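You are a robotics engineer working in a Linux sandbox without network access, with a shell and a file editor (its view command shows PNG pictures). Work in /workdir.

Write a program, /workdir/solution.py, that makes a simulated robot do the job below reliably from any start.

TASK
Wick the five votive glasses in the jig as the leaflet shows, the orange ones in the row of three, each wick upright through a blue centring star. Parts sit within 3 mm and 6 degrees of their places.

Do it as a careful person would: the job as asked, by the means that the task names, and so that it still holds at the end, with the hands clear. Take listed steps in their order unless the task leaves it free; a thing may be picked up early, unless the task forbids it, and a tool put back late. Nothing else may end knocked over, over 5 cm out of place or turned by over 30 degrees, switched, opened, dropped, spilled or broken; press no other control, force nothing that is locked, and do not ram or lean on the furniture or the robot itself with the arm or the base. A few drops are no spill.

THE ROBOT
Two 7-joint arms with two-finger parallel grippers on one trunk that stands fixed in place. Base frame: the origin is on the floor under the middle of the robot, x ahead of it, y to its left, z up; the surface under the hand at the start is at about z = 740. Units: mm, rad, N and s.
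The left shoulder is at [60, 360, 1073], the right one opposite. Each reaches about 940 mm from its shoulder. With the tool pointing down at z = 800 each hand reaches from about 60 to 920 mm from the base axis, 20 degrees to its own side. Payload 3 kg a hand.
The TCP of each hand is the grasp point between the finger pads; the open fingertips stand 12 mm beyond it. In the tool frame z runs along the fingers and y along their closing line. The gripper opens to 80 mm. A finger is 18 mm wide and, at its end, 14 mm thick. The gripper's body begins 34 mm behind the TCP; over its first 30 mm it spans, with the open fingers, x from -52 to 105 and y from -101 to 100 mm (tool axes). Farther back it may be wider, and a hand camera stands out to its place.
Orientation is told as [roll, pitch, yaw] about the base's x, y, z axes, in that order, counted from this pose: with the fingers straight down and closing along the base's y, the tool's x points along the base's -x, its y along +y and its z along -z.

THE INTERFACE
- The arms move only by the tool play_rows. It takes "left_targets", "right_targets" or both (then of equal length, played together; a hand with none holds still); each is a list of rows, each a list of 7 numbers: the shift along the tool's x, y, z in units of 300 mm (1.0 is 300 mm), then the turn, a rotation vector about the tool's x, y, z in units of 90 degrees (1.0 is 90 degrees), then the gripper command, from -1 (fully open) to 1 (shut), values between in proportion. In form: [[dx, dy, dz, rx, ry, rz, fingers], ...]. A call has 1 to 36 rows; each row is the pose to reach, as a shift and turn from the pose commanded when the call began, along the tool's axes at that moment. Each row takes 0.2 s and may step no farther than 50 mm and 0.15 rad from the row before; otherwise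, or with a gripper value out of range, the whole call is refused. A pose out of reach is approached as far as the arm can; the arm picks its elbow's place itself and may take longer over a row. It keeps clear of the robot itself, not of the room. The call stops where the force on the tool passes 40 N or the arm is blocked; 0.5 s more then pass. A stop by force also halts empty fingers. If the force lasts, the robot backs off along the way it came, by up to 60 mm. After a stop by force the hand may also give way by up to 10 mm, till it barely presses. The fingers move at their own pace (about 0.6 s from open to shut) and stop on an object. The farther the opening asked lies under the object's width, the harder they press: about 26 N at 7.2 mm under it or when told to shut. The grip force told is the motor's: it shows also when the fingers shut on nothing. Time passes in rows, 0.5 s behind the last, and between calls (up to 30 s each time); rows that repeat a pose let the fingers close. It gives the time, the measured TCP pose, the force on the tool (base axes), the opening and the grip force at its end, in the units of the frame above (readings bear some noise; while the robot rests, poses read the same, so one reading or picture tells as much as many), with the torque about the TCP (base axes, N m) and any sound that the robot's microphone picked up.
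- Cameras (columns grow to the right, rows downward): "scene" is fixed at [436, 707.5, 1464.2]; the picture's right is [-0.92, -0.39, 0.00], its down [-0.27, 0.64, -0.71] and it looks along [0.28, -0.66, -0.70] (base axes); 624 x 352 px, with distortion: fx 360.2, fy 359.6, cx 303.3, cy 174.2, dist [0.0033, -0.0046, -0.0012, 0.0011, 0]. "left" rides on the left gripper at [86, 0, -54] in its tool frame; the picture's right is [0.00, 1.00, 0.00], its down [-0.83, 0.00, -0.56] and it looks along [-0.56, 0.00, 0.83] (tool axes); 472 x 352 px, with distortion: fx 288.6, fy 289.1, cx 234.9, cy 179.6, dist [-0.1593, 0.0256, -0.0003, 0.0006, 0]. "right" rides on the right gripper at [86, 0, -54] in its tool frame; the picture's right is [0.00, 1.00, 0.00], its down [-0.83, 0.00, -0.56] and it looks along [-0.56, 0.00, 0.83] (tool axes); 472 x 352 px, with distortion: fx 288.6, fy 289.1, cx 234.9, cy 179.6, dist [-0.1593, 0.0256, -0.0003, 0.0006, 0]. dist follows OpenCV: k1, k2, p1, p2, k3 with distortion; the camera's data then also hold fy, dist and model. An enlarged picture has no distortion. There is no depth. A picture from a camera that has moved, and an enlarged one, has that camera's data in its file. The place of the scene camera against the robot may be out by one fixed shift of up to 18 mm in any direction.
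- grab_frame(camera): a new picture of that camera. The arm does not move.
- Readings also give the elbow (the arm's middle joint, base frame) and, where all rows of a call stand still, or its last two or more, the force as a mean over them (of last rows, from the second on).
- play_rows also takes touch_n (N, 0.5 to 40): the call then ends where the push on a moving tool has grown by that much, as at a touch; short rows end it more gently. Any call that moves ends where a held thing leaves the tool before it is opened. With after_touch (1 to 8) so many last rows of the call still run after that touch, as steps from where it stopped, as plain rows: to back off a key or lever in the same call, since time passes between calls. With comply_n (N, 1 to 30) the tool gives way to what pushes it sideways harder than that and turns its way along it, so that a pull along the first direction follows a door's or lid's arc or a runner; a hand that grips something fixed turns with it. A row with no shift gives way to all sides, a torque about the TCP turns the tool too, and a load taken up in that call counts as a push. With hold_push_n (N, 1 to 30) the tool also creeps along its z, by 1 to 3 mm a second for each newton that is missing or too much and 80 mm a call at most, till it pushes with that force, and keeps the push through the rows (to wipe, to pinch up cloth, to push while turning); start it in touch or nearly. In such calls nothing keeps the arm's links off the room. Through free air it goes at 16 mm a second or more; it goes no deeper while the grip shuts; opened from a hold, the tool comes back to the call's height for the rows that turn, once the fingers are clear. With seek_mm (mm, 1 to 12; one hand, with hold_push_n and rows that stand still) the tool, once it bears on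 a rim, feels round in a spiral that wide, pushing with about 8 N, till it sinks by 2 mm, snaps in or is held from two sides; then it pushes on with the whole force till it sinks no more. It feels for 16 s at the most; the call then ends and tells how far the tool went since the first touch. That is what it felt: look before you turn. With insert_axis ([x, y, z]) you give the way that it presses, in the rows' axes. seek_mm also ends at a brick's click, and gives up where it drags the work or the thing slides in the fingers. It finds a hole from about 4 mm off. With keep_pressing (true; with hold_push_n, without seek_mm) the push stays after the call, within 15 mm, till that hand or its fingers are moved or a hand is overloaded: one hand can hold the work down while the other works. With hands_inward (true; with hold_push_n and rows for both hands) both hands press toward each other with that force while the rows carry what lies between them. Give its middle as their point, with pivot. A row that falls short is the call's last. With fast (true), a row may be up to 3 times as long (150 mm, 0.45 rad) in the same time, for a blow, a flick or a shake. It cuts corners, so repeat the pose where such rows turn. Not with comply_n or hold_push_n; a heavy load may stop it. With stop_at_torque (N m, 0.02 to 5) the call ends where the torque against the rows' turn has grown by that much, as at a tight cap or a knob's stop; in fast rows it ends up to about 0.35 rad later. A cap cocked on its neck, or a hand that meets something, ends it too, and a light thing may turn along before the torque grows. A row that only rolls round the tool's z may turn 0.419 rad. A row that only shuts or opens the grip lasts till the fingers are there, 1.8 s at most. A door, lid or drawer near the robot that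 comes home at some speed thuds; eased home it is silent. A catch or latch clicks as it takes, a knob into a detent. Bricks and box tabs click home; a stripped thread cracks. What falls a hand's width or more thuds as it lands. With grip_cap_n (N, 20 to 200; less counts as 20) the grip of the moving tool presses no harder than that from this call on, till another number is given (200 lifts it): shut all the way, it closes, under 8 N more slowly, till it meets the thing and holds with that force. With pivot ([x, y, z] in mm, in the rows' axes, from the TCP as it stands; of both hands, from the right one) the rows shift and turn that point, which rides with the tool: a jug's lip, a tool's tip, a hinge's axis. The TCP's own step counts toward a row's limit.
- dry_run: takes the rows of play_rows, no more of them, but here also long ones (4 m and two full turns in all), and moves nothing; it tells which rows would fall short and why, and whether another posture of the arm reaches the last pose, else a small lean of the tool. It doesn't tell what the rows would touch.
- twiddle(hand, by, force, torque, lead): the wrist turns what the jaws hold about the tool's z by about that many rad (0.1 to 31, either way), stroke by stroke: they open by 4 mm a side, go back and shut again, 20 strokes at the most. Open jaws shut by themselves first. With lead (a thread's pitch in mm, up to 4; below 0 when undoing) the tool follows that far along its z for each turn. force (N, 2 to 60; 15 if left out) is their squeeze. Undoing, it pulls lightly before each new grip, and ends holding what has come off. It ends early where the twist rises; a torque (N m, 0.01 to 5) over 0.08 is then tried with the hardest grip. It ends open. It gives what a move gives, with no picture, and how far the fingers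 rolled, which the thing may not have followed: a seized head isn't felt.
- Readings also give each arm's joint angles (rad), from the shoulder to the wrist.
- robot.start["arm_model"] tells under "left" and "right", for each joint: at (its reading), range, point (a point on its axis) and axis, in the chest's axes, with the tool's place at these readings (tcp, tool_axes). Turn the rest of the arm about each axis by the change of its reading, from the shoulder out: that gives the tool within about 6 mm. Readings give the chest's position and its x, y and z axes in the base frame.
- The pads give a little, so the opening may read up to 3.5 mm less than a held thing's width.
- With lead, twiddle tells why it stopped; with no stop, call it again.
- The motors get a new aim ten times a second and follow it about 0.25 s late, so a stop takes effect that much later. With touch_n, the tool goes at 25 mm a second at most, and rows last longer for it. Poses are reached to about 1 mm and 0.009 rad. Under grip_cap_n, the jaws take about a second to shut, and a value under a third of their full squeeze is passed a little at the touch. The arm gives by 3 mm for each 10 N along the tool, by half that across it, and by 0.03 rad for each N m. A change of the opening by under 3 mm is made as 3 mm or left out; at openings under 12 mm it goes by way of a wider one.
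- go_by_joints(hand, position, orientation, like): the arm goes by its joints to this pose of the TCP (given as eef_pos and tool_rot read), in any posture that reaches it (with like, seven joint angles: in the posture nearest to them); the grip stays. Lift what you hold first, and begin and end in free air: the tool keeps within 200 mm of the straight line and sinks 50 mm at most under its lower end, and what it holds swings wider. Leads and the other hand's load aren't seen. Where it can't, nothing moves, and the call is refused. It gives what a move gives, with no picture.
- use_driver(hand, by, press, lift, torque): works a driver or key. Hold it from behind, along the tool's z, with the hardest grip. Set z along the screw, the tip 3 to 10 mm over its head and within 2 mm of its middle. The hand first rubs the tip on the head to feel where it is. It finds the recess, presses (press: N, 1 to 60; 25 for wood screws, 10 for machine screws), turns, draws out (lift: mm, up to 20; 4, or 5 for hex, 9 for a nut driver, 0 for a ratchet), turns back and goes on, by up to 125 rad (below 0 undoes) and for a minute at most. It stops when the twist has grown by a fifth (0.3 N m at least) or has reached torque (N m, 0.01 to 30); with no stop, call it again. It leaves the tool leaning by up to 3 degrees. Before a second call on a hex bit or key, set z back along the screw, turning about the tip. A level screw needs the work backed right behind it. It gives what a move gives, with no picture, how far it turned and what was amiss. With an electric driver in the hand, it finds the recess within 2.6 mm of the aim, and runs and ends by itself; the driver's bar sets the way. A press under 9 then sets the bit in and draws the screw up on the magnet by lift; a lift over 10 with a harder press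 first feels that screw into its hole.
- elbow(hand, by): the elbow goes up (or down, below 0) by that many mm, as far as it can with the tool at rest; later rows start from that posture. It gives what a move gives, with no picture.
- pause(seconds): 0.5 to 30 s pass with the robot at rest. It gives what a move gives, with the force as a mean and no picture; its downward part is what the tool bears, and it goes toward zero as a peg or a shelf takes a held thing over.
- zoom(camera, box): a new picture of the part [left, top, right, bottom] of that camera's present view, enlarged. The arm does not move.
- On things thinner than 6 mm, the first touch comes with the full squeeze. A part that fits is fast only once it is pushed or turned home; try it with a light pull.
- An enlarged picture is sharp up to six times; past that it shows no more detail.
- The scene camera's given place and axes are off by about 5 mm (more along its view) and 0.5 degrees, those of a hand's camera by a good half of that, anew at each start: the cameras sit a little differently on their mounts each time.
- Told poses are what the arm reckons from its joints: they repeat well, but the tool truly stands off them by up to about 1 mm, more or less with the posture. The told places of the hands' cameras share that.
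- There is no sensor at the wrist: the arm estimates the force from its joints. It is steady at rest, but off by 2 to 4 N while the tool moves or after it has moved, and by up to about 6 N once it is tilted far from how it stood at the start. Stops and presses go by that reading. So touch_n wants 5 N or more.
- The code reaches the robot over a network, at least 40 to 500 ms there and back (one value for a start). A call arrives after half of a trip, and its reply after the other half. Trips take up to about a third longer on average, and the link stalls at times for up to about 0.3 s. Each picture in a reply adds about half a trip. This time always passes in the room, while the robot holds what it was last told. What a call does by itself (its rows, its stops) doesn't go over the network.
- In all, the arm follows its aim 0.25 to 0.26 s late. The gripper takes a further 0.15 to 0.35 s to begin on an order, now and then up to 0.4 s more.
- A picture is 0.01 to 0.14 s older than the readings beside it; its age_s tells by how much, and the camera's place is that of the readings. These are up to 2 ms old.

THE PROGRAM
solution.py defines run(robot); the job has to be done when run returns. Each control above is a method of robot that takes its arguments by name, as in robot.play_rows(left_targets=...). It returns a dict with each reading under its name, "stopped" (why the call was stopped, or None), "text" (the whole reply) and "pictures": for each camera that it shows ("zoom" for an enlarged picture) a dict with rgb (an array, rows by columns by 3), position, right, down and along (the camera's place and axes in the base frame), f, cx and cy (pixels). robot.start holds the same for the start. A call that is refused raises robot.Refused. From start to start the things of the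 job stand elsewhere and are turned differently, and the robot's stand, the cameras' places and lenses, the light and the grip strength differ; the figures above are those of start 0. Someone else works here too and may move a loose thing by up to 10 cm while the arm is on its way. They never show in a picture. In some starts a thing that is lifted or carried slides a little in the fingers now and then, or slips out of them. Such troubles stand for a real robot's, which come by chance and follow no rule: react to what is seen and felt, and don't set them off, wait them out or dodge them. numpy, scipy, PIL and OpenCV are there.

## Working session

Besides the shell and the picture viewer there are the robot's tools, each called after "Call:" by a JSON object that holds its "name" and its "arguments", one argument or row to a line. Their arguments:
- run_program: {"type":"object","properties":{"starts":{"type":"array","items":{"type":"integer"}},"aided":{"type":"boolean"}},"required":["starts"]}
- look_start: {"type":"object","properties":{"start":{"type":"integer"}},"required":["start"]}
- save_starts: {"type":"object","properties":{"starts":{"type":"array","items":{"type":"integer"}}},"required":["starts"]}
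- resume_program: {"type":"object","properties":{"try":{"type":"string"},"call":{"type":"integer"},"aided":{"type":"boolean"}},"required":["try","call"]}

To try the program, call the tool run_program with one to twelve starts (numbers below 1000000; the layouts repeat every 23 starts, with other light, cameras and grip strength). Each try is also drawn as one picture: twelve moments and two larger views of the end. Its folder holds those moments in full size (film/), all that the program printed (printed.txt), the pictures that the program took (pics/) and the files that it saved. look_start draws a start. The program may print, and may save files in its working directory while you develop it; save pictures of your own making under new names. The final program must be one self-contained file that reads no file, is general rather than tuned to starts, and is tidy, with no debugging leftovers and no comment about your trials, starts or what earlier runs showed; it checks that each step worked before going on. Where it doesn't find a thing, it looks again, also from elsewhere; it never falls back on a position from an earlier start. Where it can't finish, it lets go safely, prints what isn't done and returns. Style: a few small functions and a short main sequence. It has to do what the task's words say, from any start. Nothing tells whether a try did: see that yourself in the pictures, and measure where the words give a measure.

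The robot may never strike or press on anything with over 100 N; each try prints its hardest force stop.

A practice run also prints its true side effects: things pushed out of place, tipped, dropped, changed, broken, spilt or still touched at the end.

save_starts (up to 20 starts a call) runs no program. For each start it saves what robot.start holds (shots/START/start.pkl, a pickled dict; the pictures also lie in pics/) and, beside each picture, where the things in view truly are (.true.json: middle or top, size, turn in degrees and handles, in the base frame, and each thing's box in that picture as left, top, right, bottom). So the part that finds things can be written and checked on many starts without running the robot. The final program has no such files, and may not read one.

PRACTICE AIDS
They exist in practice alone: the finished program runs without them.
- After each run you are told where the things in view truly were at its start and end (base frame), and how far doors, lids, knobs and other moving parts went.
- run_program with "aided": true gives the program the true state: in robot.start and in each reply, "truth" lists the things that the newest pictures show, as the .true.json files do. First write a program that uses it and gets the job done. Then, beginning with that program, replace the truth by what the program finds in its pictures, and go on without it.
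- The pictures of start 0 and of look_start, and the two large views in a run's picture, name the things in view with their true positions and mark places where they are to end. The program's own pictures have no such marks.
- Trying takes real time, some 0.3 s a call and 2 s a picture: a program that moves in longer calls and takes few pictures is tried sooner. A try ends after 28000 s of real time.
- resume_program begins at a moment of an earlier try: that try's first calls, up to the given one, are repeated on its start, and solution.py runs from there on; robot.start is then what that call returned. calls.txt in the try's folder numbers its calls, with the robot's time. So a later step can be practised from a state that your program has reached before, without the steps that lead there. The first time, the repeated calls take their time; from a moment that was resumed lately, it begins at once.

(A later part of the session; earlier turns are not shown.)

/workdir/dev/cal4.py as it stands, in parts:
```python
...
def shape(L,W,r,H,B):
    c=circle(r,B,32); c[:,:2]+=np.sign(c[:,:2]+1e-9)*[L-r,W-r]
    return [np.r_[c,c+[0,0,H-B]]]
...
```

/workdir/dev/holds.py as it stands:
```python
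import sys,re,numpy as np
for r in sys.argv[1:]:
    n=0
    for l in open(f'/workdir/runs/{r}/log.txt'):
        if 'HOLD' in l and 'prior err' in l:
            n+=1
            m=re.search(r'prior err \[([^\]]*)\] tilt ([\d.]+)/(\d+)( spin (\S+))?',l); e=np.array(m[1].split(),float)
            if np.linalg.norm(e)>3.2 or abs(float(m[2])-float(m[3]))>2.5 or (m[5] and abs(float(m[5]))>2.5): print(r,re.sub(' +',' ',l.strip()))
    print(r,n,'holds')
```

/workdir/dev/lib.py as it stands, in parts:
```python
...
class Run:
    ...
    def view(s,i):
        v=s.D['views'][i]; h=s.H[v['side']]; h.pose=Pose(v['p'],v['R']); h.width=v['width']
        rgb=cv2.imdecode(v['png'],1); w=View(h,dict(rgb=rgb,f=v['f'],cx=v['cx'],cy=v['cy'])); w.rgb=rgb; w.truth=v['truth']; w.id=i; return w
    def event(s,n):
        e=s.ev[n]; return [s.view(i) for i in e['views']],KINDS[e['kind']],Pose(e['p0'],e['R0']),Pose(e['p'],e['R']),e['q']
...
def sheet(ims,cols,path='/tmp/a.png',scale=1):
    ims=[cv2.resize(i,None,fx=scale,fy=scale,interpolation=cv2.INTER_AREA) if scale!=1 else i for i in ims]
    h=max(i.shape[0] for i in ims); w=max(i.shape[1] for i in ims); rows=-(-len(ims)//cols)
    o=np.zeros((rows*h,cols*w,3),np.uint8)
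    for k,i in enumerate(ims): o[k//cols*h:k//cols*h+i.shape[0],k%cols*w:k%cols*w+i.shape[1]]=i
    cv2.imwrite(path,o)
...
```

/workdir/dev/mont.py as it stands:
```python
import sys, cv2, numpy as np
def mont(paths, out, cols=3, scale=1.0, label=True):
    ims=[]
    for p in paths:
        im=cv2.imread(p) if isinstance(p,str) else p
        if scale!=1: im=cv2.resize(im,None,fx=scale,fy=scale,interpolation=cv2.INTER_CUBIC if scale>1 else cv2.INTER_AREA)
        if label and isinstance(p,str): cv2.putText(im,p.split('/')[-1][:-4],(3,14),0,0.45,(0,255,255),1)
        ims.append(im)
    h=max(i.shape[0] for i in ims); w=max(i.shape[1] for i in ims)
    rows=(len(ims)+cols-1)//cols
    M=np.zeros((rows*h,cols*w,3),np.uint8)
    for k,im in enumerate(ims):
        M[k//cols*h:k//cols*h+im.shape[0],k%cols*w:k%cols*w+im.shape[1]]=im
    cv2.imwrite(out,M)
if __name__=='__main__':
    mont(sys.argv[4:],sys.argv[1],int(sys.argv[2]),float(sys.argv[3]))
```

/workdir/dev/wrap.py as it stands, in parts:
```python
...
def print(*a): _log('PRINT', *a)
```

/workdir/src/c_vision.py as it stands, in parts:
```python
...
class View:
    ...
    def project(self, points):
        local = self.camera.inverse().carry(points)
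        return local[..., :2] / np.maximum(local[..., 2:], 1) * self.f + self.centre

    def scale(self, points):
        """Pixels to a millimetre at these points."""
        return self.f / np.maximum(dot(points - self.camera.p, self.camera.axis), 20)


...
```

Call:
{"name": "run_program", "arguments": {
  "starts": [0,2,5,7,8,10,11,12],
  "aided": true
}}

```text
start 0: the program ran to its end; ended at 1250 s after 763 calls; force stops 0; side effects: none; picture: runs/017_start0/film.png
truly, at the start (base frame, mm): wicking jig middle [704.0, 87.0, 755.0], turned -178.0 degrees; votive glass middle [852.0, 193.0, 777.0], turned 133.0 degrees; votive wick middle [858.0, -133.0, 792.0], turned 90.0 degrees; wick centring star middle [759.0, -95.0, 758.0], turned 26.0 degrees; votive glass middle [852.0, 423.0, 784.0], turned -162.0 degrees; votive wick middle [858.0, -179.0, 792.0], turned 90.0 degrees; wick centring star middle [773.0, -225.0, 765.0], turned -90.0 degrees; votive glass middle [741.0, 241.0, 784.0], turned 93.0 degrees; votive wick middle [858.0, -225.0, 792.0], turned 90.0 degrees; wick centring star middle [704.0, -248.0, 764.0], turned 105.0 degrees; votive glass middle [729.0, 397.0, 784.0], turned 180.0 degrees; votive wick middle [858.0, -271.0, 792.0], turned 90.0 degrees; wick centring star middle [678.0, -142.0, 764.0], turned 126.0 degrees; votive glass middle [543.0, 387.0, 765.0], turned 87.0 degrees; votive wick middle [858.0, -317.0, 792.0], turned 90.0 degrees; wick centring star middle [590.0, -122.0, 750.0], turned -1.0 degrees
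truly, at the end (base frame, mm): wicking jig middle [704.0, 87.0, 755.0], turned -178.0 degrees; votive glass middle [611.0, 48.0, 786.0], turned -148.0 degrees; votive wick middle [539.0, 241.0, 781.0], turned 164.0 degrees; wick centring star middle [759.0, -95.0, 758.0], turned 26.0 degrees; votive glass middle [705.0, 51.0, 786.0], turned 135.0 degrees; votive wick middle [612.0, 49.0, 803.0], turned -177.0 degrees; wick centring star middle [773.0, -225.0, 765.0], turned -90.0 degrees; votive glass middle [799.0, 54.0, 786.0], turned 116.0 degrees; votive wick middle [799.0, 53.0, 803.0], turned -46.0 degrees; wick centring star middle [704.0, -248.0, 764.0], turned 105.0 degrees; votive glass middle [656.0, 125.0, 786.0], turned 148.0 degrees; votive wick middle [705.0, 51.0, 803.0], turned 135.0 degrees; wick centring star middle [678.0, -142.0, 764.0], turned 126.0 degrees; votive glass middle [750.0, 129.0, 786.0], turned -135.0 degrees; votive wick middle [751.0, 129.0, 803.0], turned 82.0 degrees; wick centring star middle [590.0, -122.0, 750.0], turned -1.0 degrees

start 2: the program ran to its end; ended at 946 s after 591 calls; force stops 0; side effects: none; picture: runs/017_start2/film.png
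truly, at the start (base frame, mm): wicking jig middle [620.0, 66.0, 755.0], turned 149.0 degrees; votive glass middle [701.0, 379.0, 784.0], turned -83.0 degrees; votive wick middle [758.0, -133.0, 792.0], turned 90.0 degrees; wick centring star middle [670.0, -130.0, 764.0], turned -81.0 degrees; votive glass middle [682.0, 535.0, 765.0], turned -174.0 degrees; votive wick middle [758.0, -179.0, 792.0], turned 90.0 degrees; wick centring star middle [674.0, -225.0, 765.0], turned -90.0 degrees; votive glass middle [705.0, 284.0, 784.0], turned 134.0 degrees; votive wick middle [758.0, -225.0, 792.0], turned 90.0 degrees; wick centring star middle [674.0, -300.0, 764.0], turned -90.0 degrees; votive glass middle [625.0, 429.0, 784.0], turned 73.0 degrees; votive wick middle [758.0, -271.0, 792.0], turned 90.0 degrees; wick centring star middle [572.0, -168.0, 764.0], turned -147.0 degrees; votive glass middle [537.0, 309.0, 784.0], turned -18.0 degrees; votive wick middle [758.0, -317.0, 792.0], turned 90.0 degrees; wick centring star middle [585.0, -289.0, 764.0], turned 144.0 degrees
truly, at the end (base frame, mm): wicking jig middle [620.0, 66.0, 755.0], turned 149.0 degrees; votive glass middle [521.0, 83.0, 786.0], turned -120.0 degrees; votive wick middle [602.0, 36.0, 803.0], turned 101.0 degrees; wick centring star middle [527.0, 83.0, 820.0], turned -91.0 degrees; votive glass middle [682.0, -13.0, 786.0], turned -169.0 degrees; votive wick middle [681.0, 78.0, 803.0], turned 87.0 degrees; wick centring star middle [678.0, 82.0, 820.0], turned 30.0 degrees; votive glass middle [602.0, 36.0, 786.0], turned 94.0 degrees; votive wick middle [521.0, 84.0, 803.0], turned 116.0 degrees; wick centring star middle [606.0, 125.0, 820.0], turned -91.0 degrees; votive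 glass middle [601.0, 125.0, 786.0], turned 24.0 degrees; votive wick middle [682.0, -13.0, 803.0], turned 103.0 degrees; wick centring star middle [687.0, -12.0, 820.0], turned -91.0 degrees; votive glass middle [681.0, 77.0, 786.0], turned -61.0 degrees; votive wick middle [601.0, 125.0, 803.0], turned 134.0 degrees; wick centring star middle [599.0, 31.0, 820.0], turned 150.0 degrees

start 5: the program ran to its end; ended at 1041 s after 559 calls; force stops 0; side effects: none; picture: runs/017_start5/film.png
truly, at the start (base frame, mm): wicking jig middle [678.0, 115.0, 755.0], turned -90.0 degrees; votive glass middle [753.0, 419.0, 784.0], turned -167.0 degrees; votive wick middle [808.0, -83.0, 792.0], turned 90.0 degrees; wick centring star middle [723.0, -100.0, 764.0], turned -90.0 degrees; votive glass middle [721.0, 328.0, 784.0], turned 155.0 degrees; votive wick middle [808.0, -129.0, 792.0], turned 90.0 degrees; wick centring star middle [756.0, -177.0, 765.0], turned -176.0 degrees; votive glass middle [810.0, 280.0, 777.0], turned -96.0 degrees; votive wick middle [808.0, -175.0, 792.0], turned 90.0 degrees; wick centring star middle [659.0, -100.0, 764.0], turned -96.0 degrees; votive glass middle [677.0, 514.0, 784.0], turned 111.0 degrees; votive wick middle [808.0, -221.0, 792.0], turned 90.0 degrees; wick centring star middle [550.0, -57.0, 750.0], turned 54.0 degrees; votive glass middle [575.0, 414.0, 784.0], turned -126.0 degrees; votive wick middle [808.0, -267.0, 792.0], turned 90.0 degrees; wick centring star middle [634.0, -215.0, 764.0], turned -90.0 degrees
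truly, at the end (base frame, mm): wicking jig middle [678.0, 115.0, 755.0], turned -90.0 degrees; votive glass middle [715.0, 115.0, 786.0], turned 168.0 degrees; votive wick middle [715.0, 209.0, 803.0], turned 57.0 degrees; wick centring star middle [644.0, 162.0, 820.0], turned -90.0 degrees; votive glass middle [714.0, 209.0, 786.0], turned 148.0 degrees; votive wick middle [637.0, 69.0, 803.0], turned 147.0 degrees; wick centring star middle [635.0, 64.0, 820.0], turned 150.0 degrees; votive glass middle [714.0, 21.0, 786.0], turned -139.0 degrees; votive wick middle [714.0, 21.0, 803.0], turned 135.0 degrees; wick centring star middle [712.0, 111.0, 820.0], turned 150.0 degrees; votive glass middle [638.0, 68.0, 786.0], turned 89.0 degrees; votive wick middle [714.0, 115.0, 803.0], turned 90.0 degrees; wick centring star middle [712.0, 214.0, 820.0], turned 31.0 degrees; votive glass middle [638.0, 161.0, 786.0], turned -141.0 degrees; votive wick middle [638.0, 161.0, 803.0], turned 108.0 degrees; wick centring star middle [711.0, 25.0, 820.0], turned 30.0 degrees

start 7: the program ran to its end; ended at 1351 s after 767 calls; force stops 0; side effects: none; picture: runs/017_start7/film.png
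truly, at the start (base frame, mm): wicking jig middle [678.0, 115.0, 755.0], turned -90.0 degrees; votive glass middle [825.0, 503.0, 784.0], turned 92.0 degrees; votive wick middle [808.0, -83.0, 792.0], turned 90.0 degrees; wick centring star middle [739.0, -100.0, 764.0], turned -66.0 degrees; votive glass middle [787.0, 362.0, 784.0], turned 37.0 degrees; votive wick middle [808.0, -129.0, 792.0], turned 90.0 degrees; wick centring star middle [724.0, -175.0, 765.0], turned -90.0 degrees; votive glass middle [709.0, 298.0, 784.0], turned -84.0 degrees; votive wick middle [808.0, -175.0, 792.0], turned 90.0 degrees; wick centring star middle [724.0, -250.0, 764.0], turned -90.0 degrees; votive glass middle [750.0, 552.0, 777.0], turned -106.0 degrees; votive wick middle [808.0, -221.0, 792.0], turned 90.0 degrees; wick centring star middle [623.0, -79.0, 763.0], turned 111.0 degrees; votive glass middle [496.0, 346.0, 765.0], turned -90.0 degrees; votive wick middle [808.0, -267.0, 792.0], turned 90.0 degrees; wick centring star middle [555.0, -72.0, 755.0], turned 29.0 degrees
truly, at the end (base frame, mm): wicking jig middle [678.0, 115.0, 755.0], turned -90.0 degrees; votive glass middle [714.0, 22.0, 786.0], turned 125.0 degrees; votive wick middle [714.0, 22.0, 803.0], turned 134.0 degrees; wick centring star middle [719.0, 22.0, 820.0], turned -90.0 degrees; votive glass middle [714.0, 116.0, 786.0], turned -8.0 degrees; votive wick middle [638.0, 163.0, 803.0], turned 117.0 degrees; wick centring star middle [711.0, 111.0, 820.0], turned 150.0 degrees; votive glass middle [715.0, 209.0, 786.0], turned -86.0 degrees; votive wick middle [713.0, 116.0, 803.0], turned 135.0 degrees; wick centring star middle [643.0, 163.0, 820.0], turned -90.0 degrees; votive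 glass middle [638.0, 68.0, 786.0], turned -163.0 degrees; wick centring star middle [713.0, 204.0, 820.0], turned 150.0 degrees; votive glass middle [638.0, 163.0, 786.0], turned 66.0 degrees; votive wick middle [637.0, 69.0, 803.0], turned 139.0 degrees; wick centring star middle [634.0, 64.0, 820.0], turned 146.0 degrees; napkin middle [708.0, -418.0, 756.0], its own corners [[685.0, -461.0, 740.0], [630.0, -407.0, 744.0], [668.0, -302.0, 769.0], [805.0, -481.0, 741.0]], 34% lying open

start 8: the program ran to its end; ended at 1034 s after 636 calls; force stops 0; side effects: none; picture: runs/017_start8/film.png
truly, at the start (base frame, mm): wicking jig middle [628.0, 65.0, 755.0], turned -90.0 degrees; votive glass middle [749.0, 334.0, 784.0], turned 83.0 degrees; votive wick middle [758.0, -133.0, 792.0], turned 90.0 degrees; wick centring star middle [700.0, -130.0, 765.0], turned -178.0 degrees; votive glass middle [674.0, 385.0, 784.0], turned -80.0 degrees; votive wick middle [758.0, -179.0, 792.0], turned 90.0 degrees; wick centring star middle [674.0, -225.0, 765.0], turned -90.0 degrees; votive glass middle [652.0, 311.0, 784.0], turned -90.0 degrees; votive wick middle [758.0, -225.0, 792.0], turned 90.0 degrees; wick centring star middle [674.0, -300.0, 764.0], turned -90.0 degrees; votive glass middle [770.0, 462.0, 784.0], turned 54.0 degrees; votive wick middle [758.0, -271.0, 792.0], turned 90.0 degrees; wick centring star middle [481.0, -86.0, 750.0], turned -39.0 degrees; votive glass middle [447.0, 347.0, 765.0], turned 91.0 degrees; votive wick middle [758.0, -317.0, 792.0], turned 90.0 degrees; wick centring star middle [581.0, -185.0, 764.0], turned 43.0 degrees
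truly, at the end (base frame, mm): wicking jig middle [628.0, 65.0, 755.0], turned -90.0 degrees; votive glass middle [664.0, -28.0, 786.0], turned 20.0 degrees; votive wick middle [665.0, 160.0, 803.0], turned 89.0 degrees; wick centring star middle [585.0, 15.0, 820.0], turned 150.0 degrees; votive glass middle [665.0, 65.0, 786.0], turned -117.0 degrees; votive wick middle [664.0, -28.0, 803.0], turned 103.0 degrees; wick centring star middle [669.0, -28.0, 820.0], turned -90.0 degrees; votive glass middle [664.0, 159.0, 786.0], turned -87.0 degrees; votive wick middle [664.0, 65.0, 803.0], turned 104.0 degrees; wick centring star middle [594.0, 113.0, 820.0], turned -90.0 degrees; votive glass middle [588.0, 19.0, 786.0], turned 94.0 degrees; votive wick middle [588.0, 113.0, 803.0], turned 135.0 degrees; wick centring star middle [663.0, 155.0, 820.0], turned 149.0 degrees; votive glass middle [588.0, 113.0, 786.0], turned -25.0 degrees; votive wick middle [588.0, 19.0, 803.0], turned 120.0 degrees; wick centring star middle [662.0, 61.0, 820.0], turned 150.0 degrees

start 10: the program ran to its end; ended at 937 s after 587 calls; force stops 0; side effects: none; picture: runs/017_start10/film.png
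truly, at the start (base frame, mm): wicking jig middle [651.0, 114.0, 755.0], turned -29.0 degrees; votive glass middle [741.0, 544.0, 777.0], turned -63.0 degrees; votive wick middle [808.0, -83.0, 792.0], turned 90.0 degrees; wick centring star middle [737.0, -104.0, 764.0], turned 15.0 degrees; votive glass middle [779.0, 446.0, 784.0], turned -12.0 degrees; votive wick middle [808.0, -129.0, 792.0], turned 90.0 degrees; wick centring star middle [724.0, -175.0, 765.0], turned -90.0 degrees; votive glass middle [680.0, 369.0, 784.0], turned -154.0 degrees; votive wick middle [808.0, -175.0, 792.0], turned 90.0 degrees; wick centring star middle [724.0, -250.0, 764.0], turned -90.0 degrees; votive glass middle [777.0, 359.0, 784.0], turned -68.0 degrees; votive wick middle [808.0, -221.0, 792.0], turned 90.0 degrees; wick centring star middle [627.0, -90.0, 764.0], turned 71.0 degrees; votive glass middle [585.0, 381.0, 784.0], turned -94.0 degrees; votive wick middle [808.0, -267.0, 792.0], turned 90.0 degrees; wick centring star middle [635.0, -251.0, 764.0], turned 26.0 degrees
truly, at the end (base frame, mm): wicking jig middle [651.0, 114.0, 755.0], turned -29.0 degrees; votive glass middle [750.0, 100.0, 786.0], turned -106.0 degrees; votive wick middle [750.0, 99.0, 803.0], turned 76.0 degrees; wick centring star middle [675.0, 62.0, 820.0], turned -29.0 degrees; votive glass middle [669.0, 145.0, 786.0], turned -95.0 degrees; votive wick middle [669.0, 146.0, 803.0], turned 109.0 degrees; wick centring star middle [752.0, 95.0, 820.0], turned -149.0 degrees; votive glass middle [586.0, 192.0, 786.0], turned -147.0 degrees; votive wick middle [587.0, 192.0, 803.0], turned 151.0 degrees; wick centring star middle [593.0, 107.0, 820.0], turned -29.0 degrees;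 votive glass middle [673.0, 57.0, 786.0], turned -137.0 degrees; votive wick middle [591.0, 101.0, 803.0], turned 166.0 degrees; wick centring star middle [590.0, 197.0, 820.0], turned -28.0 degrees; votive glass middle [591.0, 102.0, 786.0], turned -128.0 degrees; votive wick middle [673.0, 58.0, 803.0], turned 138.0 degrees; wick centring star middle [672.0, 150.0, 820.0], turned -29.0 degrees

start 11: the program ran to its end; ended at 1188 s after 752 calls; force stops 0; side effects: none; picture: runs/017_start11/film.png
truly, at the start (base frame, mm): wicking jig middle [728.0, 65.0, 755.0], turned -90.0 degrees; votive glass middle [782.0, 326.0, 784.0], turned 87.0 degrees; votive wick middle [858.0, -133.0, 792.0], turned 90.0 degrees; wick centring star middle [760.0, -128.0, 764.0], turned 89.0 degrees; votive glass middle [842.0, 432.0, 784.0], turned -89.0 degrees; votive wick middle [858.0, -179.0, 792.0], turned 90.0 degrees; wick centring star middle [783.0, -218.0, 764.0], turned 115.0 degrees; votive glass middle [726.0, 249.0, 784.0], turned -168.0 degrees; votive wick middle [858.0, -225.0, 792.0], turned 90.0 degrees; wick centring star middle [774.0, -300.0, 764.0], turned -90.0 degrees; votive glass middle [742.0, 407.0, 784.0], turned -38.0 degrees; votive wick middle [858.0, -271.0, 792.0], turned 90.0 degrees; wick centring star middle [681.0, -263.0, 764.0], turned -36.0 degrees; votive glass middle [574.0, 272.0, 770.0], turned -165.0 degrees; votive wick middle [858.0, -317.0, 792.0], turned 90.0 degrees; wick centring star middle [602.0, -98.0, 750.0], turned -171.0 degrees
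truly, at the end (base frame, mm): wicking jig middle [728.0, 65.0, 755.0], turned -90.0 degrees; votive glass middle [764.0, 65.0, 786.0], turned 92.0 degrees; votive wick middle [764.0, -28.0, 803.0], turned 132.0 degrees; wick centring star middle [761.0, -24.0, 820.0], turned 30.0 degrees; votive glass middle [765.0, -29.0, 786.0], turned -125.0 degrees; votive wick middle [764.0, 159.0, 803.0], turned 106.0 degrees; wick centring star middle [685.0, 13.0, 820.0], turned 150.0 degrees; votive glass middle [764.0, 159.0, 786.0], turned -172.0 degrees; votive wick middle [765.0, 65.0, 803.0], turned 75.0 degrees; wick centring star middle [693.0, 112.0, 820.0], turned -90.0 degrees; votive glass middle [688.0, 18.0, 786.0], turned -52.0 degrees; votive wick middle [687.0, 18.0, 803.0], turned 147.0 degrees; wick centring star middle [770.0, 65.0, 820.0], turned -90.0 degrees; votive glass middle [688.0, 113.0, 786.0], turned 175.0 degrees; votive wick middle [687.0, 112.0, 803.0], turned 151.0 degrees; wick centring star middle [761.0, 164.0, 820.0], turned 30.0 degrees

start 12: the program ran to its end; ended at 1082 s after 699 calls; force stops 0; side effects: none; picture: runs/017_start12/film.png
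truly, at the start (base frame, mm): wicking jig middle [628.0, 65.0, 755.0], turned -90.0 degrees; votive glass middle [766.0, 280.0, 784.0], turned -174.0 degrees; votive wick middle [758.0, -133.0, 792.0], turned 90.0 degrees; wick centring star middle [696.0, -138.0, 765.0], turned 143.0 degrees; votive glass middle [700.0, 495.0, 777.0], turned -139.0 degrees; votive wick middle [758.0, -179.0, 792.0], turned 90.0 degrees; wick centring star middle [687.0, -226.0, 765.0], turned 78.0 degrees; votive glass middle [680.0, 333.0, 784.0], turned 151.0 degrees; votive wick middle [758.0, -225.0, 792.0], turned 90.0 degrees; wick centring star middle [695.0, -306.0, 765.0], turned -1.0 degrees; votive glass middle [759.0, 366.0, 784.0], turned 114.0 degrees; votive wick middle [758.0, -271.0, 792.0], turned 90.0 degrees; wick centring star middle [463.0, -98.0, 750.0], turned 153.0 degrees; votive glass middle [443.0, 277.0, 765.0], turned -91.0 degrees; votive wick middle [758.0, -317.0, 792.0], turned 90.0 degrees; wick centring star middle [584.0, -265.0, 764.0], turned -90.0 degrees
truly, at the end (base frame, mm): wicking jig middle [628.0, 65.0, 755.0], turned -90.0 degrees; votive glass middle [664.0, 65.0, 786.0], turned -123.0 degrees; votive wick middle [665.0, -28.0, 803.0], turned 102.0 degrees; wick centring star middle [586.0, 13.0, 820.0], turned 150.0 degrees; votive glass middle [664.0, -29.0, 786.0], turned -165.0 degrees; votive wick middle [588.0, 113.0, 803.0], turned 117.0 degrees; wick centring star middle [585.0, 107.0, 820.0], turned 150.0 degrees; votive glass middle [664.0, 159.0, 786.0], turned 151.0 degrees; votive wick middle [664.0, 159.0, 803.0], turned 93.0 degrees; wick centring star middle [662.0, -24.0, 820.0], turned 30.0 degrees;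 votive glass middle [588.0, 18.0, 786.0], turned 11.0 degrees; votive wick middle [664.0, 65.0, 803.0], turned 104.0 degrees; wick centring star middle [661.0, 163.0, 820.0], turned 30.0 degrees; votive glass middle [589.0, 112.0, 786.0], turned -158.0 degrees; votive wick middle [588.0, 18.0, 803.0], turned 121.0 degrees; wick centring star middle [660.0, 69.0, 820.0], turned 30.0 degrees
```

```bash
cd /workdir; ls runs/017_start2; tail -3 runs/017_start2/calls.txt | cut -c1-200; cat runs/017_start2/printed.txt | head; python3 dev/holds.py 017_start{0,2,5,7,8,10,11,12}; for s in 2 5 7 8 10 11 12; do echo == $s $(grep -c PICK runs/017_start$s/log.txt) picks; dev/sm 017_start$s 170 | grep -v 'PICK\|TROUBLE' | sed -e 's/STOP.*/STOP/'; done
```

```text
calls.txt
data.pkl
film
film.png
log.txt
pics
printed.txt
solution.py
589 940.1 s zoom
590 943.3 s play_rows
591 946.3 s play_rows
017_start0 30 holds
017_start2 32 holds
017_start5 30 holds
017_start7 [757 1332s] HOLD star foot moved [1.3 1.5 0.9] turn [ 0. -0. -0.] err [ 0.6 -1.6 -0. ] tilt 0.2/1 spin 4.1 prior err [0.6 0.6 0.4] tilt 0.2/1 spin 4.1
017_start7 36 holds
017_start8 34 holds
017_start10 30 holds
017_start11 38 holds
017_start12 36 holds
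== 2 16 picks
[202 322s]  play l 16 [681.0, 75.9, 808.9] [-0 10 -91] w 49.3 F [-0.3, -1.1, -0.9] {'touch_n': 9.0} STOP
[237 379s]  play l 16 [600.3, 124.0, 809.9] [-0 0 -91] w 49.6 F [0.0, 0.0, 0.3] {'touch_n': 9.0} STOP
[591 946s] END cpu 32 min elbow -386.0
== 5 15 picks
[140 262s]  play l 16 [714.6, 21.5, 811.4] [-0 -10 -60] w 49.0 F [-0.8, -1.6, -0.8] {'touch_n': 9.0} STOP
[173 324s]  play l 16 [638.1, 162.4, 808.8] [0 10 -75] w 49.9 F [1.4, -0.3, -0.2] {'touch_n': 9.0} STOP
[559 1041s] END cpu 33 min elbow -356.0
== 7 19 picks
[121 226s]  play l 13 [518.9, 17.0, 786.0] [-1 60 -121] w 49.1 F [1.2, 0.0, -0.3] {'touch_n': 9.0} STOP
[149 273s]  play l 16 [714.0, 209.0, 810.4] [-0 0 -60] w 49.7 F [0.2, 0.6, -0.8] {'touch_n': 9.0} STOP
[220 395s] PRINT the green glass has been moved
[275 493s]  play l 16 [712.3, 19.6, 811.4] [-0 20 -135] w 49.0 F [-1.7, -1.3, -0.8] {'touch_n': 9.0} STOP
[298 531s] PRINT the green glass is not where it was seen
[767 1351s] END cpu 64 min elbow -366.0
== 8 17 picks
[147 248s]  play l 16 [665.0, 159.7, 808.5] [0 0 -60] w 49.7 F [2.4, -1.5, -0.6] {'touch_n': 9.0} STOP
[636 1034s] END cpu 36 min elbow -380.0
== 10 16 picks
[67 111s] PRINT the orange glass has been moved
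[154 253s]  play l 16 [668.4, 145.8, 809.0] [0 0 -59] w 49.1 F [1.1, 1.1, -1.4] {'touch_n': 9.0} STOP
[224 363s]  play l 16 [590.3, 101.7, 799.4] [0 10 -89] w 49.4 F [0.0, 1.5, 1.3] {'touch_n': 9.0} STOP
[587 937s] END cpu 46 min elbow -365.0
== 11 20 picks
[114 181s]  play l 16 [763.5, 65.6, 808.8] [-0 -10 -30] w 49.0 F [-0.1, -0.7, -0.9] {'touch_n': 9.0} STOP
[150 239s]  play l 16 [764.4, -27.8, 808.6] [0 -10 -30] w 49.6 F [-1.4, -0.1, 0.3] {'touch_n': 9.0} STOP
[532 845s]  play r 5 [479.5, 241.0, 807.6] [-0 -20 105] w 0.0 F [0.4, -1.0, -1.0] STOP
[532 845s] text: ['heard: thud', 'stopped in row 4 (right hand): the held thing left the tool; the commanded pose is now the measured one']
[532 845s] PRINT the right hand stopped short: stopped in row 4 (right hand): the held thing left the tool; the commanded pose is now the measured one
[649 1026s]  play r 5 [768.8, -300.2, 852.6] [1 -10 45] w 0.0 F [1.0, -1.0, -2.0] STOP
[649 1026s] PRINT the right hand stopped short: stopped in row 4 (right hand): the held thing left the tool; the commanded pose is now the measured one
[709 1125s]  play r 15 [688.0, 112.4, 835.1] [0 -10 45] w 16.7 F [0.3, -0.5, 0.8] {'touch_n': 9.0} STOP
[752 1188s] END cpu 60 min elbow -385.1
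== 12 19 picks
[113 185s] PRINT the orange glass has been moved
[273 429s]  play l 16 [587.7, 112.0, 808.9] [0 10 -75] w 49.3 F [-1.0, 0.1, -1.1] {'touch_n': 9.0} STOP
[699 1082s] END cpu 49 min elbow -389.0
```

```bash
cd /workdir; dev/sm 017_start0 150 | sed -e 's/STOP.*/STOP/' | grep -v TROUBLE
```

```text
[72 121s] PICK left green glass [573 385.8 765.2] yaw-92.7 tool [543 387.2 765.3] yaw176.9 theta 100
[97 160s] PICK left green glass [463.9 -90.1 765.3] yaw-0.1 tool [463.8 -48.1 765.8] yaw-94.9 theta 40
[134 223s] PICK left orange glass [740.9 240.7 754 ] yaw-170.8 tool [741 240.7 796 ] yaw129.3 theta 10
[167 276s] PICK left orange glass [851.5 423.2 753.8] yaw79.2 tool [851.7 422.9 795.8] yaw-175.9 theta 10
[192 317s] PRINT no hand can take the orange glass
[236 390s] PRINT no hand can take the orange glass
[271 446s] PRINT no hand can take the orange glass
[315 522s] PICK left orange glass [850 217.7 759.5] yaw7.6 tool [850.7 184.4 786.8] yaw-84.6 theta 70
[333 556s]  play l 13 [459.4, 157.6, 784.2] [-0 70 -106] w 49.4 F [3.0, 0.3, 1.8] {'touch_n': 9.0} STOP
[351 582s] PICK left orange glass [459.7 161.1 740.1] yaw60.8 tool [459.8 161.2 782.1] yaw150.7 theta 10
[362 600s]  play l 16 [610.6, 48.6, 807.9] [0 10 -89] w 49.4 F [0.5, 0.9, -0.1] {'touch_n': 9.0} STOP
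[387 640s] PICK left green glass [459.5 -60.2 740.6] yaw-58.3 tool [459.5 -60.2 782.6] yaw91.7 theta 0
[420 690s] PICK left green glass [728.9 397.5 754.5] yaw123.4 tool [728.9 397.6 796.5] yaw138.4 theta 0
[452 742s] PICK right wick [858 -224.9 751.7] yaw-0.7 tool [858.2 -225.7 825.7] yaw179.2 theta 10
[484 793s] PICK left wick [459.7 241.5 740.4] yaw89.3 tool [459.2 240.8 814.4] yaw14.4 theta 10
[520 856s] PICK right wick [858.2 -270.7 752.1] yaw16.1 tool [857.7 -271.7 826.1] yaw-179.0 theta 10
[552 906s] PICK right wick [857.4 -179.4 751.8] yaw-0.6 tool [857.8 -179.8 825.8] yaw179.3 theta 20
[594 976s] PICK right wick [858.2 -133.1 751.6] yaw-0.6 tool [857.8 -134.2 825.6] yaw-165.9 theta 20
[626 1025s] PRINT the wick is not where it was seen
[668 1093s] PICK right wick [857.8 -317.5 751.9] yaw0.0 tool [857.9 -317.9 825.9] yaw180.0 theta 10
[702 1152s] PICK left wick [458.8 241 740.3] yaw39.7 tool [458.3 240.1 814.3] yaw159.8 theta 10
[729 1195s] PRINT no wick was found
[763 1250s] PRINT no wick was found
[763 1250s] CRASH Traceback (most recent call last):
 if _NREC[0] > _MAXREC: raise RuntimeError('too many recoveries')
RuntimeError: too many recoveries
[763 1250s] PRINT CRASH any recoveries')
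RuntimeError: too many recoveries
[763 1250s] END cpu 91 min elbow -382.8
```

```bash
cd /workdir; dev/lg 017_start11 '^.52[0-9] ' | sed -e 's/ d \[[^]]*\]//'  -e 's/ v \[[^]]*\]//' | cut -c1-170 | head -16;  dev/lg 017_start11 '^.533 ' | grep 'star\|ADVANCE' | grep -v 'fit#\|HOLD' | sed -e 's/ d \[[^]]*\]//'  -e 's/ v \[[^]]*\]//' | cut -c1-140 | head -42; dev/lg 017_start11 '^.646 ' | head -7 | cut -c1-170
```

```text
[520 828s]  play r 3 [764.0, 65.0, 870.7] [0 -10 30] w 30.0 F [0.2, -0.9, -1.7] 
[520 828s] ADVANCE slot 1 count 3
[521 830s]  play r 5 [713.6, 35.7, 940.9] [-0 -6 30] w 79.9 F [0.6, -0.7, -2.6] 
[523 833s]  play r 9 [741.7, -16.5, 927.9] [0 -17 75] w 79.9 F [-0.1, 0.3, -0.9] 
[524 833s] fit#172 jig [728.7 67.1 740 ] ax[0 0 100] yaw-90.0 q0.40 
[524 833s] fit#173 orange glass [764.5 64.9 756.5] ax[0 0 100] yaw-90.0 q0.40 
[524 833s] recognise#174 orange glass [760.2 65.7 757.8] ax[6.8 -2.3 99.7] yaw131.6 q0.43 err [-1.7 0 1.7] tilt 4.1/0
[524 833s] fit#175 wick [764.7 64.6 763 ] ax[0 0 100] yaw-90.0 q0.84 
[524 833s] fit#176 star [764.3 64.8 810.2] ax[2.6 1.7 100 ] yaw-89.7 q0.84 
[524 833s] PICK right star [764.3 64.8 810.2] ax[2.6 1.7 100 ] yaw-89.7 tool [764.9 65.2 834.7] ax[14.5 28.1 -94.9] yaw-120.0 theta 20
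[525 835s]  play r 5 [758.7, 53.4, 878.2] [1 -19 60] w 35.8 F [0.1, -0.3, -1.1] 
[526 835s] fit#177 star [764.9 66.2 810.2] ax[2.6 1.7 100 ] yaw-89.7 q0.93 
[527 838s]  play r 4 [764.6, 65.1, 833.8] [1 -19 60] w 35.8 F [0.1, 0.2, -0.9] {'touch_n': 9.0} 
[528 839s]  play r 3 [764.5, 65.0, 833.5] [1 -19 60] w 16.9 F [0.2, 0.2, -0.9] 
[529 839s] fit#178 star [764.7 65.4 810.4] ax[2.3 1.4 100 ] yaw-89.8 q0.58 
[529 839s] HOLD star foot moved [-1.4 -0.3 -1 ] turn [0 -0 -0] err [0.4 0.6 -0.2] tilt 1.6/0 spin 0.2 prior err [-0.4 -0.2 -1.6] tilt 1.6/0 spin 0.2
[535 849s] !! TROUBLE in put the star has slipped out
[563 888s] recognise#203 star [491.2 209 738.7] ax[0.7 -0.4 100 ] yaw83.2 q0.60 err [-0.4 0.3 -0.8] tilt 0.5/0 spin 0.2
[563 888s] recognise#204 star [765.5 -127.6 753 ] ax[-0.6 0.2 100 ] yaw88.3 q0.47 err [1.1 -0.4 -0.5] tilt 0.3/0 spin -0.7
[563 888s] recognise#205 star [768.2 -299.6 753.5] ax[2 -2.3 100 ] yaw30.1 q0.51 err [-0.2 0.2 -0.1] tilt 1.7/0 spin 0.1
[563 888s] recognise#206 star [788.7 -215.7 753.3] ax[0.1 -2.9 100 ] yaw-4.4 q0.46 err [0.9 -0.3 -0.3] tilt 1.6/0 spin 0.6
[563 888s] ADVANCE slot 1 count 3
[568 906s] recognise#211 star [767.4 80 804.5] ax[5.1 -28.3 95.8] yaw-79.9 q0.29 
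[578 923s] recognise#212 star [491.3 208 741.3] ax[-0.5 0.6 100 ] yaw-36.7 q0.92 err [-0.5 -0.6 1.7] tilt 0.5/0 spin 0.3
[578 923s] PICK right star [491.3 208 741.3] ax[-0.5 0.6 100 ] yaw-36.7 tool [491.2 208.2 765.8] ax[2.6 16.6 -98.6] yaw-96.7 theta 10
[592 947s] ADVANCE slot 1 count 3
[596 951s] ADVANCE slot 2 count 3
[601 957s] recognise#224 star [764.1 -34.1 816.8] ax[41.4 13.2 90.1] yaw-94.9 q0.31 
[609 968s] recognise#225 star [764.8 -127.6 754.7] ax[0.6 1.4 100 ] yaw-31.3 q0.95 err [0.5 -0.3 1.3] tilt 0.9/0 spin -0.3
[609 968s] PICK right star [764.8 -127.6 754.7] ax[0.6 1.4 100 ] yaw-31.3 tool [764.9 -127.2 779.2] ax[4.3 15.3 -98.7] yaw-106.3 theta 10
[622 989s] ADVANCE slot 2 count 3
[626 994s] ADVANCE slot 3 count 3
[631 1000s] recognise#237 star [690.5 112.9 807.3] ax[46 0.7 88.8] yaw83.2 q0.30 
[642 1016s] recognise#238 star [768.1 -299.7 755.1] ax[0.7 -0.9 100 ] yaw30.1 q0.92 err [-0.4 0.3 1.6] tilt 0.7/0 spin 0.1
[642 1016s] PICK right star [768.1 -299.7 755.1] ax[0.7 -0.9 100 ] yaw30.1 tool [768.3 -299.9 779.6] ax[11.5 13.1 -98.5] yaw-135.0 theta 10
[653 1034s] !! TROUBLE in put the star has slipped out
[682 1072s] recognise#263 star [767.3 -298.3 753.9] ax[2.2 -3.2 99.9] yaw29.8 q0.49 err [-0.1 -0.7 0.3] tilt 2.2/0 spin -0.2
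[682 1072s] recognise#264 star [788.9 -215.9 752.7] ax[0.1 0.2 100 ] yaw-4.2 q0.49 err [1 -0.3 -0.8] tilt 0.1/0 spin 0.8
[682 1072s] ADVANCE slot 3 count 3
[686 1086s] recognise#269 star [692.3 116.3 804.8] ax[32 46.4 82.6] yaw77.0 q0.37 
[697 1105s] recognise#270 star [767.3 -298.2 755.1] ax[-0.2 0.9 100 ] yaw29.8 q0.96 err [-0.3 -0.2 1.6] tilt 0.5/0 spin -0.2
[697 1105s] PICK right star [767.3 -298.2 755.1] ax[-0.2 0.9 100 ] yaw29.8 tool [767.2 -298 779.6] ax[12.5 11.4 -98.6] yaw-135.1 theta 10
[711 1128s] ADVANCE slot 3 count 3
[715 1132s] ADVANCE slot 4 count 3
[720 1138s] recognise#282 star [690.8 19.9 807 ] ax[25.9 18.6 94.8] yaw-89.4 q0.31 
[731 1155s] recognise#283 star [788.2 -215.7 755.1] ax[-2.6 1.5 100 ] yaw-5.2 q0.89 err [0.1 0.2 1.5] tilt 1.7/0 spin -0.2
[731 1155s] PICK right star [788.2 -215.7 755.1] ax[-2.6 1.5 100 ] yaw-5.2 tool [787.6 -215.4 779.6] ax[2.6 -1.5 -100 ] yaw-140.2 theta 0
[745 1178s] ADVANCE slot 4 count 3
[646 1024s]  play r 4 [768.4, -299.5, 779.5] [1 -10 45] w 36.4 F [0.4, -0.4, 0.1] {'touch_n': 9.0} 
[647 1025s]  play r 3 [768.4, -299.4, 779.6] [1 -10 45] w 16.7 F [0.4, -0.4, 0.2] 
[648 1025s] fit#240 star v [192] [768.1 -299.4 754.9] ax[0.9 -0.7 100 ] yaw30.1 d [-0.1 -0.1 -0.2] q0.70 
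[648 1025s] HOLD star foot moved [0.2 -0 0.1] turn [0 -0 0] err [-0.4 -0.4 0.4] tilt 0.6/0 spin 0.1 prior err [-0.3 -0.3 0.6] tilt 0.6/0 spin 0.1
[648 1025s] PUT right 3 goals [688.5 112.3 810 ] ax[0 0 100] yaw-90.0
[649 1026s]  play r 5 [768.8, -300.2, 852.6] [1 -10 45] w 0.0 F [1.0, -1.0, -2.0] STOP stopped in row 4 (right hand): the held thing left the tool; the commanded pose is 
[649 1026s] !! TROUBLE in put the right hand stopped short: stopped in row 4 (right hand): the held thing left the tool; the commanded pose is now the measured one
```

```bash
cd /workdir; dev/lg 017_start0 '^.594 ' | grep 'wick\|ADVANCE\|RECOV' | grep -v 'fit#\|HOLD' | sed -e 's/ d \[[^]]*\]//'  -e 's/ v \[[^]]*\]//' -e 's/yaw[^ ]* //' | cut -c1-140 | head -62
```

```text
[594 976s] recognise#240 wick [858.2 -133.1 751.6] ax[-0.4 -1.4 100 ] q0.85 err [-0 -0.7 0.6] tilt 0.8/0
[594 976s] PICK right wick [858.2 -133.1 751.6] ax[-0.4 -1.4 100 ] tool [857.8 -134.2 825.6] ax[33.5 9.8 -93.7] yaw-165.9 theta 20
[608 998s] ADVANCE slot 3 count 2
[618 1014s] recognise#247 wick [747.4 121.1 770.5] ax[38 30.9 87.2] q0.57 err [-36 80.8 3.3] tilt 29.3/0
[626 1025s] recognise#248 wick [538.5 241.1 740.2] ax[0.2 -1.4 100 ] q0.47 err [-0.5 -0.5 0.2] tilt 0.8/0
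[626 1025s] !! TROUBLE in advance the wick is not where it was seen
[626 1025s] PRINT the wick is not where it was seen
[626 1025s] RECOVER 
[651 1054s] recognise#259 wick [611.4 47.8 773.5] ax[1.9 3.3 99.9] q0.43 err [0.2 0.2 11.4] tilt 2.2/0
[651 1054s] recognise#260 wick [799.1 52.1 762.3] ax[0.4 0.2 100 ] q0.47 err [0.2 -0.8 0.3] tilt 0.2/0
[651 1054s] recognise#261 wick [705 49.7 762.6] ax[1.7 1.5 100 ] q0.55 err [0.7 -0.7 0.6] tilt 1.3/0
[651 1054s] recognise#262 wick [856.8 -317.4 750.5] ax[2.1 -0.8 100 ] q0.61 err [-0.3 -0.7 -0.5] tilt 1.3/0
[651 1054s] recognise#263 wick [839 -223.7 750.8] ax[-19.7 -6.3 97.8] q0.20 
[651 1054s] recognise#264 wick [819 -168.3 745.5] ax[11.3 -8.4 99 ] q0.19 
[651 1054s] recognise#265 wick [798.4 -261.8 759.8] ax[19.1 4.7 98 ] q0.24 
[651 1054s] recognise#266 wick [815.9 -198.2 758.7] ax[-0.8 -6.7 99.8] q0.16 
[651 1054s] recognise#267 wick [790 -157.1 752.1] ax[10.7 -2.9 99.4] q0.11 
[651 1054s] recognise#268 wick [772.9 -299.4 747.2] ax[-27.1 9.5 95.8] q0.13 
[651 1054s] recognise#269 wick [794.1 -224.8 749.9] ax[11.8 -10.4 98.8] q0.23 
[651 1054s] recognise#270 wick [790.6 -175.9 752.5] ax[4.6 2.1 99.9] q0.16 
[651 1054s] ADVANCE slot 3 count 2
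[658 1075s] recognise#279 wick [750.6 116.7 766.2] ax[-0.2 50 86.6] q0.43 err [-48.4 84.2 -1.3] tilt 30.0/0
[668 1093s] recognise#280 wick [857.8 -317.5 751.9] ax[0.1 -0.5 100 ] q0.84 err [-0.2 -0.7 0.9] tilt 0.3/0
[668 1093s] PICK right wick [857.8 -317.5 751.9] ax[0.1 -0.5 100 ] tool [857.9 -317.9 825.9] ax[17.3 0.5 -98.5] yaw180.0 theta 10
[683 1119s] ADVANCE slot 3 count 2
[693 1137s] recognise#287 wick [756.6 119.5 766.1] ax[-42.7 31.8 84.7] q0.47 err [34.1 81.5 -2.2] tilt 32.1/0
[702 1152s] recognise#288 wick [458.8 241 740.3] ax[-0.8 -1.1 100 ] q0.69 err [-0.5 -0.5 0.3] tilt 0.8/0
[702 1152s] PICK left wick [458.8 241 740.3] ax[-0.8 -1.1 100 ] tool [458.3 240.1 814.3] ax[-15.5 7.2 -98.5] yaw159.8 theta 10
[716 1176s] ADVANCE slot 3 count 2
[721 1182s] ADVANCE slot 4 count 2
[729 1195s] recognise#298 wick [677.1 134.6 764.7] ax[-60 -28.6 74.7] q0.54 err [40.5 73.8 -7.7] tilt 41.7/0
[729 1195s] !! TROUBLE in advance no wick was found
[729 1195s] PRINT no wick was found
[729 1195s] RECOVER 
[758 1234s] recognise#308 wick [611.6 49.9 769.8] ax[0 -1 100] q0.41 err [-0.4 0.5 7.8] tilt 0.6/0
[758 1234s] recognise#309 wick [750 129.1 763.7] ax[0.3 -0.1 100 ] q0.47 err [-0.9 0.1 1.7] tilt 0.2/0
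[758 1234s] recognise#310 wick [800.9 53.5 761.6] ax[-1.9 -1.1 100 ] q0.40 err [1.2 0.1 -0.4] tilt 1.2/0
[758 1234s] recognise#311 wick [705.7 50.8 761.3] ax[1.4 0.5 100 ] q0.48 err [1.2 -0 -0.7] tilt 0.9/0
[758 1234s] recognise#312 wick [837 -305.7 754.4] ax[-19.9 3.5 97.9] q0.18 
[758 1234s] recognise#313 wick [833.2 -180.5 758.2] ax[9.3 0.3 99.6] q0.14 
[758 1234s] recognise#314 wick [770.3 -304.2 743.3] ax[1.6 2.5 100 ] q0.17 
[758 1234s] recognise#315 wick [822.8 -156.5 752.8] ax[-2.5 6.9 99.7] q0.15 
[758 1234s] recognise#316 wick [618.6 35.5 762.2] ax[-11.5 10.2 98.8] q0.19 
[758 1234s] recognise#317 wick [791.7 -251.6 748.6] ax[17.3 -14.5 97.4] q0.21 
[758 1234s] recognise#318 wick [837.6 -222.4 751.9] ax[-18 -8.7 98 ] q0.33 
[758 1234s] recognise#319 wick [793.6 -225.4 752.3] ax[8.7 -3.4 99.6] q0.31 
[758 1234s] ADVANCE slot 4 count 2
[763 1250s] recognise#328 wick [675 138.4 760.9] ax[-49.7 -40.1 76.9] q0.52 err [42.6 73 -10.5] tilt 39.7/0
[763 1250s] !! TROUBLE in advance no wick was found
[763 1250s] PRINT no wick was found
```

```bash
cd /workdir/dev; cat > t18.py <<'E'
from lib import *
r=Run('017_start0')
ims=[cv2.cvtColor(v.rgb,cv2.COLOR_RGB2BGR) for v in r.event(248)[0]]
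ids=r.ev[308]['views']; print(ids)
P=np.array([[539,241,781.]])
for i in range(ids[0]-2,ids[0]+10):
    if i>=len(r.D['views']): break
    v=r.view(i); u=v.project(P)[0]
    if 0<u[0]<v.rgb.shape[1] and 0<u[1]<v.rgb.shape[0] and v.f<400:
        print(i,v.hand.side,u,v.scale(P))
        ims.append(cv2.resize(cv2.getRectSubPix(cv2.cvtColor(v.rgb,cv2.COLOR_RGB2BGR),(118,88),tuple(u)),None,fx=4,fy=4,interpolation=cv2.INTER_CUBIC))
sheet(ims[:9],3,scale=0.85)
E
python3 t18.py
```

```text
[211, 212, 213, 216, 217, 220]
211 left [342.74 112.17] [0.57]
212 left [226.93 144.76] [0.56]
213 left [225.78  63.93] [0.64]
214 left [80.46 63.14] [0.64]
215 left [ 87.47 144.68] [0.56]
220 right [402.96 106.52] [0.62]
```

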